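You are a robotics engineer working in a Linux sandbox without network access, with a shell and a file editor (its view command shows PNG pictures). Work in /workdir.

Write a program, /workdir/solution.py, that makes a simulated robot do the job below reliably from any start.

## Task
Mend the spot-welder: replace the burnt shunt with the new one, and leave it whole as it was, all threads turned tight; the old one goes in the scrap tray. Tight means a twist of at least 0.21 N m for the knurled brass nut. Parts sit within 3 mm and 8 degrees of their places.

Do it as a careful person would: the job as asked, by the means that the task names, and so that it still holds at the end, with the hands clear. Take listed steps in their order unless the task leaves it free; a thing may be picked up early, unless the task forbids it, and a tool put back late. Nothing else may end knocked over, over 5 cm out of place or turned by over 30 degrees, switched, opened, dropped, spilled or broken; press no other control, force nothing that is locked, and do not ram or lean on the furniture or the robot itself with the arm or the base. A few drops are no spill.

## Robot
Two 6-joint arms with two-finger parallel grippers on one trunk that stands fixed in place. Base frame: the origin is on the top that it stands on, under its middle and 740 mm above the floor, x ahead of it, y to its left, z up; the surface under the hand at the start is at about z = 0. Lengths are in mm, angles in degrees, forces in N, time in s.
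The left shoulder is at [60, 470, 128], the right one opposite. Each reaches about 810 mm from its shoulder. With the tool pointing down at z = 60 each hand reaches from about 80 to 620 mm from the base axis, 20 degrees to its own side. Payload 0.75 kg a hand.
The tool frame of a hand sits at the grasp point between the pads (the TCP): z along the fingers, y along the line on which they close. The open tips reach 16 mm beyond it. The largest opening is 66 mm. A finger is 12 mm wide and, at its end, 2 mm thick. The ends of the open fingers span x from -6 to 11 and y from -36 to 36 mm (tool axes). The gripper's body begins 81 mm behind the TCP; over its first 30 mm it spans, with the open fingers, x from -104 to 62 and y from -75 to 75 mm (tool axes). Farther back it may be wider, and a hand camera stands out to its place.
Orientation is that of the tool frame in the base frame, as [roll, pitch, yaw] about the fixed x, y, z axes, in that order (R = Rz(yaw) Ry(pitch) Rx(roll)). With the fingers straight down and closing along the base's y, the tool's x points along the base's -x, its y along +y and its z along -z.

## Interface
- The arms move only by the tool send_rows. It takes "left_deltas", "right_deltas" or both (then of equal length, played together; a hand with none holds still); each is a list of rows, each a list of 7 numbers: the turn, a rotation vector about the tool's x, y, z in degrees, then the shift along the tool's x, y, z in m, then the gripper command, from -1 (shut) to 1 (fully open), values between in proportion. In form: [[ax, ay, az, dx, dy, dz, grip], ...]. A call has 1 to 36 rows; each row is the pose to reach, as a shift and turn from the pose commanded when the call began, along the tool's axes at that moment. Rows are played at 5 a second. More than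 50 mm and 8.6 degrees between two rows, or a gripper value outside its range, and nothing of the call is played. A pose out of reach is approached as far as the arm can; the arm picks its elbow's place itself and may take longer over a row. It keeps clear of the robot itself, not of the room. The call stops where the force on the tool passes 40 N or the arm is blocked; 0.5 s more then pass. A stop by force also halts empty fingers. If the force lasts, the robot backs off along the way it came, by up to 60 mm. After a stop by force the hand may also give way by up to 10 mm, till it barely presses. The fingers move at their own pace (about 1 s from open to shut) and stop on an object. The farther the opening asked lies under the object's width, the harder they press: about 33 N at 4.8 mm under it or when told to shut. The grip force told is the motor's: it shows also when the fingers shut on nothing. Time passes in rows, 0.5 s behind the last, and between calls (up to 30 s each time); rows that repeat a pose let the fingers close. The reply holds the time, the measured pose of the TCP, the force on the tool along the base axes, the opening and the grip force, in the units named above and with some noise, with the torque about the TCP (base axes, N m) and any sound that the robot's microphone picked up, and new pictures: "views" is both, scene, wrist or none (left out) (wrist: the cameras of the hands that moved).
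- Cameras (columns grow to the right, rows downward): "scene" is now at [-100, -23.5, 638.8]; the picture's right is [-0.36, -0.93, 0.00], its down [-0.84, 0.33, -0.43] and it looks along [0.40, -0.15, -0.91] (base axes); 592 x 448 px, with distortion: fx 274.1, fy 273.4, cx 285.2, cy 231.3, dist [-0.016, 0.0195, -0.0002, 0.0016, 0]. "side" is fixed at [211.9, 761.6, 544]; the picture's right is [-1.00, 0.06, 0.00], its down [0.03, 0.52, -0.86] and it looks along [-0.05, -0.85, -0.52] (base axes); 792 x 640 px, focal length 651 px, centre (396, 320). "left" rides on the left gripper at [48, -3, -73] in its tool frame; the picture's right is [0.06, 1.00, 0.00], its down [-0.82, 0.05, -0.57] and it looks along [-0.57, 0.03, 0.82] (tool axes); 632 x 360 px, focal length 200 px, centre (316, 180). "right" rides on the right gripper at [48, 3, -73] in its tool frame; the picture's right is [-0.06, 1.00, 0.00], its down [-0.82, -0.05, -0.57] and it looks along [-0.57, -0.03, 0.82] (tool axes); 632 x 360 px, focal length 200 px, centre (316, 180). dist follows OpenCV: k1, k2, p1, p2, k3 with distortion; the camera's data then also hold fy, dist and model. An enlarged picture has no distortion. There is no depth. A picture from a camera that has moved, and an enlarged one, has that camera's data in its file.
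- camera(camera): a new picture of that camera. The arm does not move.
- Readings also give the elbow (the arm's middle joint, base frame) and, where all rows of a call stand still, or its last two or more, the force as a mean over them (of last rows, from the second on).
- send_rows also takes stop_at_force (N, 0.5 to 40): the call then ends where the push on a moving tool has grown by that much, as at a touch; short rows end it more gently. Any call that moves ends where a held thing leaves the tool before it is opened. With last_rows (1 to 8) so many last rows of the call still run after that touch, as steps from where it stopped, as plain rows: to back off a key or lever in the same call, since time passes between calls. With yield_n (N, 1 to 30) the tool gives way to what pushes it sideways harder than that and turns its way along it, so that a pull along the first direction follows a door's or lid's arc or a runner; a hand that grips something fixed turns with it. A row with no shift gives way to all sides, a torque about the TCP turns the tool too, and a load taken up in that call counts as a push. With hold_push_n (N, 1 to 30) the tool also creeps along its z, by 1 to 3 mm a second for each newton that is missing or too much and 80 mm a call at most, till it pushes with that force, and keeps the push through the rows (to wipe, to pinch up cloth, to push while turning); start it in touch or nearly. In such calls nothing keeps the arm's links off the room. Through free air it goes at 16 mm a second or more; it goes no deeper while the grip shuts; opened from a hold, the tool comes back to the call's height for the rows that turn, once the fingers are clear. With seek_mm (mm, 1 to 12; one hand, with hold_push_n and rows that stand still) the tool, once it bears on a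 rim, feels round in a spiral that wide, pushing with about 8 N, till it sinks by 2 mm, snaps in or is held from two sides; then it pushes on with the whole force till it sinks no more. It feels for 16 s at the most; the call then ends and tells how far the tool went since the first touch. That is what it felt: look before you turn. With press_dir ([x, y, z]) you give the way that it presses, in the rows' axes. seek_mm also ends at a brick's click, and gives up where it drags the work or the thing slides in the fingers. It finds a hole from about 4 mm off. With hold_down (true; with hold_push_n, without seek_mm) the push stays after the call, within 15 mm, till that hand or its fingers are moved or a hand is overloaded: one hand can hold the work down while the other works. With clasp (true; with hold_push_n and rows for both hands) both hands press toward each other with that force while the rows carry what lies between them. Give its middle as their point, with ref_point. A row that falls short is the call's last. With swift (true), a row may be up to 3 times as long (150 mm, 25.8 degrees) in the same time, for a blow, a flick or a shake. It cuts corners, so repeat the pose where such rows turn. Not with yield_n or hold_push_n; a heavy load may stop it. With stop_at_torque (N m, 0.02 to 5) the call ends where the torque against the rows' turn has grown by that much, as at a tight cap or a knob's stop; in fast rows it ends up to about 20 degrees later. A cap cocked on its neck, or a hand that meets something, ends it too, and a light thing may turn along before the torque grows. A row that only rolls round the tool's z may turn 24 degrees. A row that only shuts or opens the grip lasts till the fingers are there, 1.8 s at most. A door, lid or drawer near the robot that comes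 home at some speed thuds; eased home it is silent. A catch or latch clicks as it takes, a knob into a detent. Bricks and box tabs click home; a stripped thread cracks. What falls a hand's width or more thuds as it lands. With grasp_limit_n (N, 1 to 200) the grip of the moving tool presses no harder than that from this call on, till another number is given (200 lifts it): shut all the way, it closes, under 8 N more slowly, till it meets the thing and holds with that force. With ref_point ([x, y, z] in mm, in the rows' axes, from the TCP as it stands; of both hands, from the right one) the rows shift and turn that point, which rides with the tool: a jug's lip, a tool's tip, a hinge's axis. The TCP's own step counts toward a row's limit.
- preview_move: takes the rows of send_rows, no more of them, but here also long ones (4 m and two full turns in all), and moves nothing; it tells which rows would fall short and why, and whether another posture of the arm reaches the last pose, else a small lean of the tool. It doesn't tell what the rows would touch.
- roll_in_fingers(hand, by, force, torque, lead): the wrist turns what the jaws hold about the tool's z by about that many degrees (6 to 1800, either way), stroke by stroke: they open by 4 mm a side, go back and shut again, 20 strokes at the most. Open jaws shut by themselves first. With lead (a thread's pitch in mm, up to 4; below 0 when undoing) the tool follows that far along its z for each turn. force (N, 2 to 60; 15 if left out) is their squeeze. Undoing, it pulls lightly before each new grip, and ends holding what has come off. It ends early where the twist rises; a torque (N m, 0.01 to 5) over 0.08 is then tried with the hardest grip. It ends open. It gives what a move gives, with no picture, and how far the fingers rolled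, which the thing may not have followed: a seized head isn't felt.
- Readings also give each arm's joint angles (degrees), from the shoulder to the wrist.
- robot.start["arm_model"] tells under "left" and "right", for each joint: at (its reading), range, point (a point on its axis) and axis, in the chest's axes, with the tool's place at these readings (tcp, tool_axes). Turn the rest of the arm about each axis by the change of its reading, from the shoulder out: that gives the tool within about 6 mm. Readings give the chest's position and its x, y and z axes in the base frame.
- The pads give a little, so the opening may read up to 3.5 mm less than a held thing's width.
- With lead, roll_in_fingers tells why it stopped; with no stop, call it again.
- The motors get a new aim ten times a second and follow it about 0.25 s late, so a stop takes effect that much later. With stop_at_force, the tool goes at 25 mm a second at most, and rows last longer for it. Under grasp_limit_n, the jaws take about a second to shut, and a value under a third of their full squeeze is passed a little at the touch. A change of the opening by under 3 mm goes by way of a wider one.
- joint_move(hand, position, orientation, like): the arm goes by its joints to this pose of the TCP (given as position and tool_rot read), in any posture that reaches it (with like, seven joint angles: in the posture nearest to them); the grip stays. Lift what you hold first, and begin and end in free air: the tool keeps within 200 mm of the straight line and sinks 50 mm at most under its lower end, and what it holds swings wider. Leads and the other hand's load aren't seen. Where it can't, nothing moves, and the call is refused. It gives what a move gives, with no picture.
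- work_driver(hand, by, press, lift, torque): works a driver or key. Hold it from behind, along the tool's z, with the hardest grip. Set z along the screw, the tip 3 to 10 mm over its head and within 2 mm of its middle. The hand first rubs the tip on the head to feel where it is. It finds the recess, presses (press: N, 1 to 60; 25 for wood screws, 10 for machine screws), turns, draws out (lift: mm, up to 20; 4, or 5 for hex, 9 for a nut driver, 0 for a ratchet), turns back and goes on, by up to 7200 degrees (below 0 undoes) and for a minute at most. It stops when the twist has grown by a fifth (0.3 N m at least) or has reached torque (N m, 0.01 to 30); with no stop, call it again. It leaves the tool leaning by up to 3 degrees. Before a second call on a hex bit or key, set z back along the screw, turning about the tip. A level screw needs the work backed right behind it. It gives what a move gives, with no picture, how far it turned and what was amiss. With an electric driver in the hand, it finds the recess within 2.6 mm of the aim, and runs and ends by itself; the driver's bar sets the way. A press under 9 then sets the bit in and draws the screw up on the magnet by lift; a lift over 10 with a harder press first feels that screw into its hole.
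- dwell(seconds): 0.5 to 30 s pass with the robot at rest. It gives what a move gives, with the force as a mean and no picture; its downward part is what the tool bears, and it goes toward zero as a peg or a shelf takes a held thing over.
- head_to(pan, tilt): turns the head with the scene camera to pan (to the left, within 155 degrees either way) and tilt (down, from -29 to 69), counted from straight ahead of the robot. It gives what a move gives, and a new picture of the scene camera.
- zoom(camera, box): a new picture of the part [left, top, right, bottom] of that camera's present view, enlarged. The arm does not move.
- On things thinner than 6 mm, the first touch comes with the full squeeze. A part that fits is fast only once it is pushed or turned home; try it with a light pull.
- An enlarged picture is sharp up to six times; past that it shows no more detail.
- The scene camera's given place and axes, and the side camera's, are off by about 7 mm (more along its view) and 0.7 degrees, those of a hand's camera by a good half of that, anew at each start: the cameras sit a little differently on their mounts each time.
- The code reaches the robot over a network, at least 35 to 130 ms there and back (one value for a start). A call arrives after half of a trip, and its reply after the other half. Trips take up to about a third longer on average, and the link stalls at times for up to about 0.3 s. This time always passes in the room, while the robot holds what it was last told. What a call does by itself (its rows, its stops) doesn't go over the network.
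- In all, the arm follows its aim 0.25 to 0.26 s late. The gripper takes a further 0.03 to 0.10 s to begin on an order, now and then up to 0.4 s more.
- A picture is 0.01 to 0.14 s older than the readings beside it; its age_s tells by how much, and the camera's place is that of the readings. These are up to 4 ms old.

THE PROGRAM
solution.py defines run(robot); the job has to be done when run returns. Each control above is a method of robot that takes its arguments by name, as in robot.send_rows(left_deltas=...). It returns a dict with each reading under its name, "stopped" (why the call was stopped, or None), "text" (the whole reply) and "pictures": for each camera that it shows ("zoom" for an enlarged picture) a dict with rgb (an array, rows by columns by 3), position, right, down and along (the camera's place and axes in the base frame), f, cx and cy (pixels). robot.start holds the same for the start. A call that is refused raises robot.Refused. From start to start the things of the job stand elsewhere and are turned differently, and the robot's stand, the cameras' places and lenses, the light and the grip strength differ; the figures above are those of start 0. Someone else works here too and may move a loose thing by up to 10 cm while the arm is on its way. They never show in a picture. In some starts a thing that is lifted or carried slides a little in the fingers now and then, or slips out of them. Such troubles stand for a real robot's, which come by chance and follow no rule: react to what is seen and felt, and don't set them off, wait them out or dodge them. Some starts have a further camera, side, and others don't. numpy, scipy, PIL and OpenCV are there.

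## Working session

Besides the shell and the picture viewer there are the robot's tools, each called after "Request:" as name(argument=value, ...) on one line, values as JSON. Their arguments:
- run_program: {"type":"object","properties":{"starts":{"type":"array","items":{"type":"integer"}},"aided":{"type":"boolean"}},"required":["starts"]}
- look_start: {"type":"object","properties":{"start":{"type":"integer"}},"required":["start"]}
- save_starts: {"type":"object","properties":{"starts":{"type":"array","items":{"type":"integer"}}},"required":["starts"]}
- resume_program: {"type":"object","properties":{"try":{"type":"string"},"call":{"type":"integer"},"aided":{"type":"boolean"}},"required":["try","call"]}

Start 0 reads:
time_s: 0.0
left_position: [327.1, 134.4, 248.4]
left_tool_rot: [179.0, -0.7, 179.8]
left_ft_force: [0.2, 0.0, 0.5]
left_torque: [-0.01, 0.03, 0.0]
left_gripper_width: 66.1
left_finger_force: 0.1
left_joint angles: [51.5, 15.3, 0.0, 65.8, 0.0, 100.1, 51.3]
left_elbow: [145.0, 363.0, 401.8]
right_position: [307.6, -173.5, 249.1]
right_tool_rot: [-179.2, -0.7, -179.5]
right_ft_force: [0.7, -0.1, 0.3]
right_torque: [0.05, 0.0, 0.0]
right_gripper_width: 66.1
right_finger_force: 0.0
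right_joint angles: [50.1, 6.2, 0.0, 78.3, 0.0, 96.7, 49.6]
right_elbow: [119.0, -399.8, 420.0]
chest position: [-0.0, 0.1, 127.9]
chest axes: [[1.0, 0.0, 0.0], [0.0, 1.0, 0.0], [0.0, 0.0, 1.0]]
head pan, tilt: [-21.3, 64.8]
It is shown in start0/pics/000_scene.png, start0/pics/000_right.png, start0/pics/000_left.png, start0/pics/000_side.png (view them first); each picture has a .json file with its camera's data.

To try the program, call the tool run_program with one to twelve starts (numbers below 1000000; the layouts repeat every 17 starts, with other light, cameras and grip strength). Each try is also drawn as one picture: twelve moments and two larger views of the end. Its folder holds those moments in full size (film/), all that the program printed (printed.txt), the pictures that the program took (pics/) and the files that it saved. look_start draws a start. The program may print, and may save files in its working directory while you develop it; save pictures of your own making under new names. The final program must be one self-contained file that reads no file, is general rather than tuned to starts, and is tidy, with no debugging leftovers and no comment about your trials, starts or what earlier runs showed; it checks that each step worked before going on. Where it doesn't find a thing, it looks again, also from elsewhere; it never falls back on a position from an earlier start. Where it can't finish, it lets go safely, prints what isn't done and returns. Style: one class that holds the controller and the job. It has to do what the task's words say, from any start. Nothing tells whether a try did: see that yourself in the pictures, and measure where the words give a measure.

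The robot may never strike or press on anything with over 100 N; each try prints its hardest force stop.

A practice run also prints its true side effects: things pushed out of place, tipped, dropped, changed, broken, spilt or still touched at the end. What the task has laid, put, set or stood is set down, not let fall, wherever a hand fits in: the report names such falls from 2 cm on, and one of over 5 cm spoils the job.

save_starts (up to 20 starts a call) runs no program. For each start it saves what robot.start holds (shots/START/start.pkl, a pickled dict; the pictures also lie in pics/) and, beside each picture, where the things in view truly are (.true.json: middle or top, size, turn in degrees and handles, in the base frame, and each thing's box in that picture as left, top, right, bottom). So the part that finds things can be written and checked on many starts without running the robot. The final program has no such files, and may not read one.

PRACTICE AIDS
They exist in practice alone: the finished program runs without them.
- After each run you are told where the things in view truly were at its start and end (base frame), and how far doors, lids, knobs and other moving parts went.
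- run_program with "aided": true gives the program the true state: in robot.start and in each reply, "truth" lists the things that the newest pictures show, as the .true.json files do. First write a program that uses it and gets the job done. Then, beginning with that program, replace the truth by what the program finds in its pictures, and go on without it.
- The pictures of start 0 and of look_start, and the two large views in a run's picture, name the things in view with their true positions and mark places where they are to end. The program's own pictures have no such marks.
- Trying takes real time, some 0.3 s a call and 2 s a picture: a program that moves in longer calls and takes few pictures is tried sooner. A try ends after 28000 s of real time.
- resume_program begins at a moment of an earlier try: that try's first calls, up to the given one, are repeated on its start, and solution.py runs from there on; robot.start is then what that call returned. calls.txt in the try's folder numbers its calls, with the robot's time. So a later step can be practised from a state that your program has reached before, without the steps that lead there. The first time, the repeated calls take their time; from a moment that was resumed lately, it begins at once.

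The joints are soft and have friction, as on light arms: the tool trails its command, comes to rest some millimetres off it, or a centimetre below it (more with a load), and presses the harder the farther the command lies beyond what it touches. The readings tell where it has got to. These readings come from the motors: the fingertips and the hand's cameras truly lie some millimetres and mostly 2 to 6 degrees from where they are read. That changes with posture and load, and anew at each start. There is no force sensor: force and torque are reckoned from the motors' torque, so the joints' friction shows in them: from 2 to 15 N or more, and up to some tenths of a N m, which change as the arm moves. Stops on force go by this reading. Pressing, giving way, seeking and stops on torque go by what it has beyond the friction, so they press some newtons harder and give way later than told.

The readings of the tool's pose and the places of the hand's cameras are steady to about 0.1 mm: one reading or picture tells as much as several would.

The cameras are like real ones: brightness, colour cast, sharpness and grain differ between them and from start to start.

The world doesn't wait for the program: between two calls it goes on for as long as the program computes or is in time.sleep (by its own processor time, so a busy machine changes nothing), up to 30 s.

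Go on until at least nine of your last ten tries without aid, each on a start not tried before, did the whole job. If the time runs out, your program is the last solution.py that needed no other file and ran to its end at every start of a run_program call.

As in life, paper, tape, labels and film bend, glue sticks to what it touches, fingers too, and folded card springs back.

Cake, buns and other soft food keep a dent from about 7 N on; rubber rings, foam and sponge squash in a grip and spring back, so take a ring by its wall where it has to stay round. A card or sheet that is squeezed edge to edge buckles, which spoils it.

```bash
cd /workdir; ls -laR . | head -50; for f in start0/pics/*.json; do echo $f; cat $f; echo; done; nproc; free -g; python3 -c "import cv2, numpy, scipy; print(cv2.__version__, numpy.__version__, scipy.__version__)"
```

```text
.:
total 16
drwxr-xr-x  4 agent agent 4096 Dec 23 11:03 .
drwxr-xr-x 22 root  root  4096 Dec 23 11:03 ..
drwxr-xr-x  2 agent agent 4096 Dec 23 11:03 pics
drwxr-xr-x  3 agent agent 4096 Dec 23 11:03 start0

./pics:
total 8
drwxr-xr-x 2 agent agent 4096 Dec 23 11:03 .
drwxr-xr-x 4 agent agent 4096 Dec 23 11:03 ..

./start0:
total 12
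drwxr-xr-x 3 agent agent 4096 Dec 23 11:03 .
drwxr-xr-x 4 agent agent 4096 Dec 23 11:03 ..
drwxr-xr-x 2 agent agent 4096 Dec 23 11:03 pics

./start0/pics:
total 1848
drwxr-xr-x 2 agent agent   4096 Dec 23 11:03 .
drwxr-xr-x 3 agent agent   4096 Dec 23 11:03 ..
-rw-r--r-- 1 agent agent    194 Jan  1  1970 000_left.json
-rw-r--r-- 1 agent agent 358340 Jan  1  1970 000_left.png
-rw-r--r-- 1 agent agent    196 Jan  1  1970 000_right.json
-rw-r--r-- 1 agent agent 337549 Jan  1  1970 000_right.png
-rw-r--r-- 1 agent agent    273 Jan  1  1970 000_scene.json
-rw-r--r-- 1 agent agent 393693 Jan  1  1970 000_scene.png
-rw-r--r-- 1 agent agent    194 Jan  1  1970 000_side.json
-rw-r--r-- 1 agent agent 766210 Jan  1  1970 000_side.png
start0/pics/000_left.json
{"position": [280.4, 131.6, 322.8], "right": [-0.0576, 0.9982, 0.0179], "down": [0.824, 0.0374, 0.5653], "along": [0.5636, 0.0473, -0.8247], "f": 200.1, "cx": 316.0, "cy": 180.0, "age_s": 0.038}
start0/pics/000_right.json
{"position": [260.0, -170.3, 324.1], "right": [0.051, 0.9986, -0.015], "down": [0.8242, -0.0336, 0.5652], "along": [0.5639, -0.0412, -0.8248], "f": 200.1, "cx": 316.0, "cy": 180.0, "age_s": 0.052}
start0/pics/000_scene.json
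{"position": [-100.0, -23.5, 638.8], "right": [-0.364, -0.9314, 0.0], "down": [-0.8429, 0.3294, -0.4255], "along": [0.3963, -0.1549, -0.905], "f": 274.1, "cx": 285.2, "cy": 231.3, "fy": 273.4, "dist": [-0.016, 0.0195, -0.0002, 0.0016, 0], "model": "radial", "age_s": 0.043}
start0/pics/000_side.json
{"position": [211.9, 761.6, 544.0], "right": [-0.998, 0.0637, 0.0], "down": [0.0329, 0.5152, -0.8564], "along": [-0.0546, -0.8547, -0.5162], "f": 650.8, "cx": 396.0, "cy": 320.0, "age_s": 0.051}
2
               total        used        free      shared  buff/cache   available
Mem:               3           0           3           0           0           3
Swap:              0           0           0
4.12.0 2.3.5 1.16.1
```

View /workdir/start0/pics/000_scene.png

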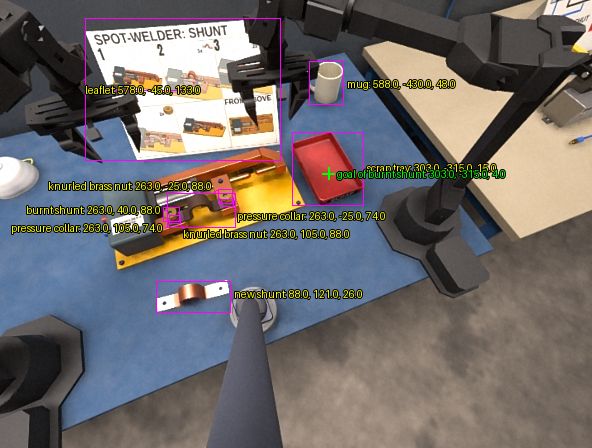

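View /workdir/start0/pics/000_right.png

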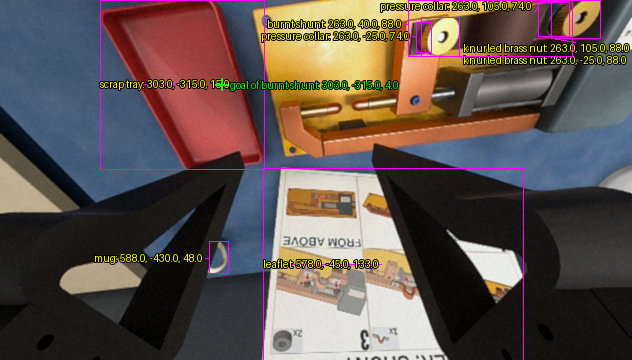

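View /workdir/start0/pics/000_left.png

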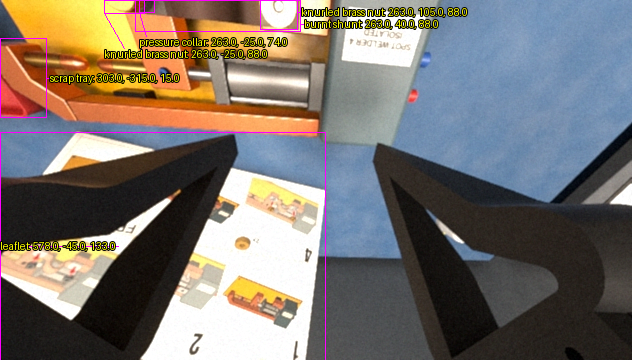

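View /workdir/start0/pics/000_side.png

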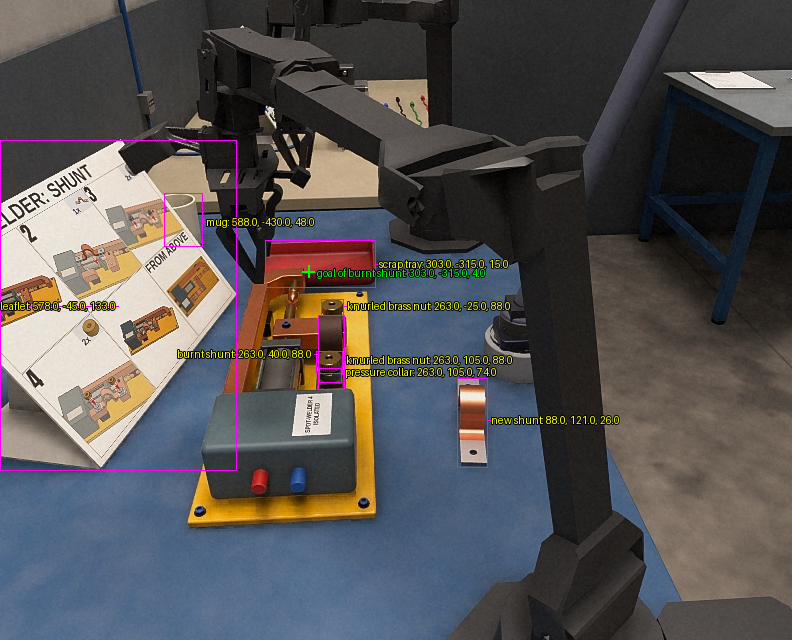

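Request:
save_starts(starts=[0,1,2,3,4,5,6,7,8,9,10,11,12,13,14,15,16])

```text
shots/0: start.pkl, pics/000_scene.true.json, pics/000_right.true.json, pics/000_left.true.json, pics/000_side.true.json
shots/1: start.pkl, pics/000_scene.true.json, pics/000_right.true.json, pics/000_left.true.json, pics/000_side.true.json
shots/2: start.pkl, pics/000_scene.true.json, pics/000_right.true.json, pics/000_left.true.json, pics/000_side.true.json
shots/3: start.pkl, pics/000_scene.true.json, pics/000_right.true.json, pics/000_left.true.json, pics/000_side.true.json
shots/4: start.pkl, pics/000_scene.true.json, pics/000_right.true.json, pics/000_left.true.json, pics/000_side.true.json
shots/5: start.pkl, pics/000_scene.true.json, pics/000_right.true.json, pics/000_left.true.json, pics/000_side.true.json
shots/6: start.pkl, pics/000_scene.true.json, pics/000_right.true.json, pics/000_left.true.json, pics/000_side.true.json
shots/7: start.pkl, pics/000_scene.true.json, pics/000_right.true.json, pics/000_left.true.json, pics/000_side.true.json
shots/8: start.pkl, pics/000_scene.true.json, pics/000_right.true.json, pics/000_left.true.json, pics/000_side.true.json
shots/9: start.pkl, pics/000_scene.true.json, pics/000_right.true.json, pics/000_left.true.json, pics/000_side.true.json
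shots/10: start.pkl, pics/000_scene.true.json, pics/000_right.true.json, pics/000_left.true.json, pics/000_side.true.json
shots/11: start.pkl, pics/000_scene.true.json, pics/000_right.true.json, pics/000_left.true.json, pics/000_side.true.json
shots/12: start.pkl, pics/000_scene.true.json, pics/000_right.true.json, pics/000_left.true.json, pics/000_side.true.json
shots/13: start.pkl, pics/000_scene.true.json, pics/000_right.true.json, pics/000_left.true.json, pics/000_side.true.json
shots/14: start.pkl, pics/000_scene.true.json, pics/000_right.true.json, pics/000_left.true.json, pics/000_side.true.json
shots/15: start.pkl, pics/000_scene.true.json, pics/000_right.true.json, pics/000_left.true.json, pics/000_side.true.json
shots/16: start.pkl, pics/000_scene.true.json, pics/000_right.true.json, pics/000_left.true.json, pics/000_side.true.json
```

```bash
cd /workdir; ls shots/0 shots/0/pics; cat shots/0/pics/000_scene.true.json; python3 -c "
import pickle
d=pickle.load(open('shots/0/start.pkl','rb'))
for k,v in d.items():
    if k=='pictures':
        for c,p in v.items(): print(c,{a:(b if a!='rgb' else b.shape) for a,b in p.items()})
    else: print(k,':',v)
"
```

```text
shots/0:
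pics
start.pkl

shots/0/pics:
000_left.json
000_left.png
000_left.true.json
000_right.json
000_right.png
000_right.true.json
000_scene.json
000_scene.png
000_scene.true.json
000_side.json
000_side.png
000_side.true.json
{"time_s": 0.0, "things": [{"name": "new shunt", "centre": [88.0, 121.0, 26.0], "size": [164.0, 30.0, 51.0], "yaw": -96.0, "tilt": 0, "foot_top_z": [0.0, 51.0], "box": [156, 281, 230, 312]}, {"name": "pressure collar", "centre": [263.0, 105.0, 74.0], "size": [27.0, 26.0, 11.0], "yaw": -90.0, "tilt": 0, "foot_top_z": [68.0, 79.0], "box": [169, 215, 180, 223]}, {"name": "pressure collar", "centre": [263.0, -25.0, 74.0], "size": [27.0, 26.0, 11.0], "yaw": -90.0, "tilt": 0, "foot_top_z": [68.0, 79.0], "box": [221, 199, 233, 206]}, {"name": "knurled brass nut", "centre": [263.0, 105.0, 88.0], "size": [30.0, 30.0, 17.0], "yaw": -90.0, "tilt": 0, "foot_top_z": [79.0, 96.0], "box": [163, 207, 179, 221]}, {"name": "knurled brass nut", "centre": [263.0, -25.0, 88.0], "size": [30.0, 30.0, 17.0], "yaw": -90.0, "tilt": 0, "foot_top_z": [79.0, 96.0], "box": [218, 189, 232, 203]}, {"name": "burnt shunt", "centre": [263.0, 40.0, 88.0], "size": [164.0, 30.0, 51.0], "yaw": -90.0, "tilt": 0, "foot_top_z": [62.0, 113.0], "box": [167, 193, 235, 227]}, {"name": "scrap tray", "top": [303.0, -315.0, 4.0], "size": [118.0, 198.0], "yaw": -90.0}, {"name": "scrap tray", "centre": [303.0, -315.0, 15.0], "size": [130.0, 210.0, 30.0], "yaw": -90.0, "tilt": 0, "foot_top_z": [0.0, 30.0], "box": [292, 132, 363, 205]}, {"name": "leaflet", "centre": [578.0, -45.0, 133.0], "size": [420.0, 193.0, 265.0], "yaw": -103.0, "tilt": 0, "foot_top_z": [0.0, 265.0], "box": [85, 18, 280, 160]}, {"name": "mug", "centre": [588.0, -430.0, 48.0], "size": [116.0, 78.0, 95.0], "yaw": 50.0, "tilt": 0, "foot_top_z":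 [0.0, 95.0], "handles": [[622.0, -389.0, 56.0]], "box": [309, 61, 343, 104]}]}stopped : None
text : time_s: 0.0
left_position: [327.1, 134.4, 248.4]
left_tool_rot: [179.0, -0.7, 179.8]
left_ft_force: [0.2, 0.0, 0.5]
left_torque: [-0.01, 0.03, 0.0]
left_gripper_width: 66.1
left_finger_force: 0.1
left_joint angles: [51.5, 15.3, 0.0, 65.8, 0.0, 100.1, 51.3]
left_elbow: [145.0, 363.0, 401.8]
right_position: [307.6, -173.5, 249.1]
right_tool_rot: [-179.2, -0.7, -179.5]
right_ft_force: [0.7, -0.1, 0.3]
right_torque: [0.05, 0.0, 0.0]
right_gripper_width: 66.1
right_finger_force: 0.0
right_joint angles: [50.1, 6.2, 0.0, 78.3, 0.0, 96.7, 49.6]
right_elbow: [119.0, -399.8, 420.0]
chest position: [-0.0, 0.1, 127.9]
chest axes: [[1.0, 0.0, 0.0], [0.0, 1.0, 0.0], [0.0, 0.0, 1.0]]
head pan, tilt: [-21.3, 64.8]
time_s : 0.0
left_position : [327.1, 134.4, 248.4]
left_tool_rot : [179.0, -0.7, 179.8]
left_ft_force : [0.2, 0.0, 0.5]
left_torque : [-0.01, 0.03, 0.0]
left_gripper_width : 66.1
left_finger_force : 0.1
left_joint angles : [51.5, 15.3, 0.0, 65.8, 0.0, 100.1, 51.3]
left_elbow : [145.0, 363.0, 401.8]
right_position : [307.6, -173.5, 249.1]
right_tool_rot : [-179.2, -0.7, -179.5]
right_ft_force : [0.7, -0.1, 0.3]
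right_torque : [0.05, 0.0, 0.0]
right_gripper_width : 66.1
right_finger_force : 0.0
right_joint angles : [50.1, 6.2, 0.0, 78.3, 0.0, 96.7, 49.6]
right_elbow : [119.0, -399.8, 420.0]
chest position : [-0.0, 0.1, 127.9]
chest axes : [[1.0, 0.0, 0.0], [0.0, 1.0, 0.0], [0.0, 0.0, 1.0]]
head pan, tilt : [-21.3, 64.8]
scene {'position': array([-100. ,  -23.5,  638.8]), 'right': array([-0.364 , -0.9314,  0.    ]), 'down': array([-0.8429,  0.3294, -0.4255]), 'along': array([ 0.3963, -0.1549, -0.905 ]), 'f': 274.1, 'cx': 285.2, 'cy': 231.3, 'fy': 273.4, 'dist': array([-0.016 ,  0.0195, -0.0002,  0.0016,  0.    ]), 'model': 'radial', 'age_s': 0.043, 'rgb': (448, 592, 3)}
right {'position': array([ 260. , -170.3,  324.1]), 'right': array([ 0.051 ,  0.9986, -0.015 ]), 'down': array([ 0.8242, -0.0336,  0.5652]), 'along': array([ 0.5639, -0.0412, -0.8248]), 'f': 200.1, 'cx': 316.0, 'cy': 180.0, 'age_s': 0.052, 'rgb': (360, 632, 3)}
left {'position': array([280.4, 131.6, 322.8]), 'right': array([-0.0576,  0.9982,  0.0179]), 'down': array([0.824 , 0.0374, 0.5653]), 'along': array([ 0.5636,  0.0473, -0.8247]), 'f': 200.1, 'cx': 316.0, 'cy': 180.0, 'age_s': 0.038, 'rgb': (360, 632, 3)}
side {'position': array([211.9, 761.6, 544. ]), 'right': array([-0.998 ,  0.0637,  0.    ]), 'down': array([ 0.0329,  0.5152, -0.8564]), 'along': array([-0.0546, -0.8547, -0.5162]), 'f': 650.8, 'cx': 396.0, 'cy': 320.0, 'age_s': 0.051, 'rgb': (640, 792, 3)}
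arm_model : {'left': {'at': [51.49, 15.33, 0.0, 65.77, -0.01, 100.14, 51.28], 'range': [[-175.0, 175.0], [-104.0, 70.0], [0.0, 0.0], [2.0, 178.0], [-175.0, 175.0], [-105.0, 126.0], [-175.0, 175.0]], 'point': [[60.0, 470.0, -48.0], [60.0, 470.0, 0.0], [60.0, 470.0, 0.0], [145.1, 363.0, 273.6], [268.2, 208.4, 304.6], [329.7, 131.1, 320.0], [328.3, 132.9, 215.3]], 'axis': [[0.0, 0.0, -1.0], [0.7825, 0.6226, 0.0], [0.0, 0.0, 0.0], [0.7825, 0.6226, 0.0], [-0.6151, 0.7731, -0.1547], [0.7825, 0.6227, 0.0002], [0.0133, -0.017, 0.9998]], 'slides': [False, False, False, False, False, False, False], 'tcp': [327.1, 134.5, 120.3], 'tool_axes': [[-0.9999, 0.0027, 0.0125], [0.0029, 0.9999, 0.017], [-0.0125, 0.017, -0.9998]]}, 'right': {'at': [50.11, 6.18, 0.0, 78.29, 0.05, 96.66, 49.6], 'range': [[-175.0, 175.0], [-104.0, 70.0], [0.0, 0.0], [2.0, 178.0], [-175.0, 175.0], [-105.0, 126.0], [-175.0, 175.0]], 'point': [[60.0, -470.0, -48.0], [60.0, -470.0, 0.0], [60.0, -470.0, 0.0], [118.7, -399.8, 291.9], [246.3, -247.1, 311.2], [310.1, -170.7, 320.8], [308.8, -172.2, 216.1]], 'axis': [[0.0, 0.0, 1.0], [-0.7673, 0.6413, 0.0], [0.0, 0.0, 0.0], [-0.7673, 0.6413, 0.0], [0.6383, 0.7637, 0.0965], [-0.7674, 0.6412, 0.0009], [-0.0132, -0.0144, -0.9998]], 'slides': [False, False, False, False, False, False, False], 'tcp': [307.6, -173.6, 121.1], 'tool_axes': [[-0.9999, -0.0081, 0.0125], [-0.0083, 0.9999, -0.0143], [-0.0124, -0.0144, -0.9998]]}}
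```

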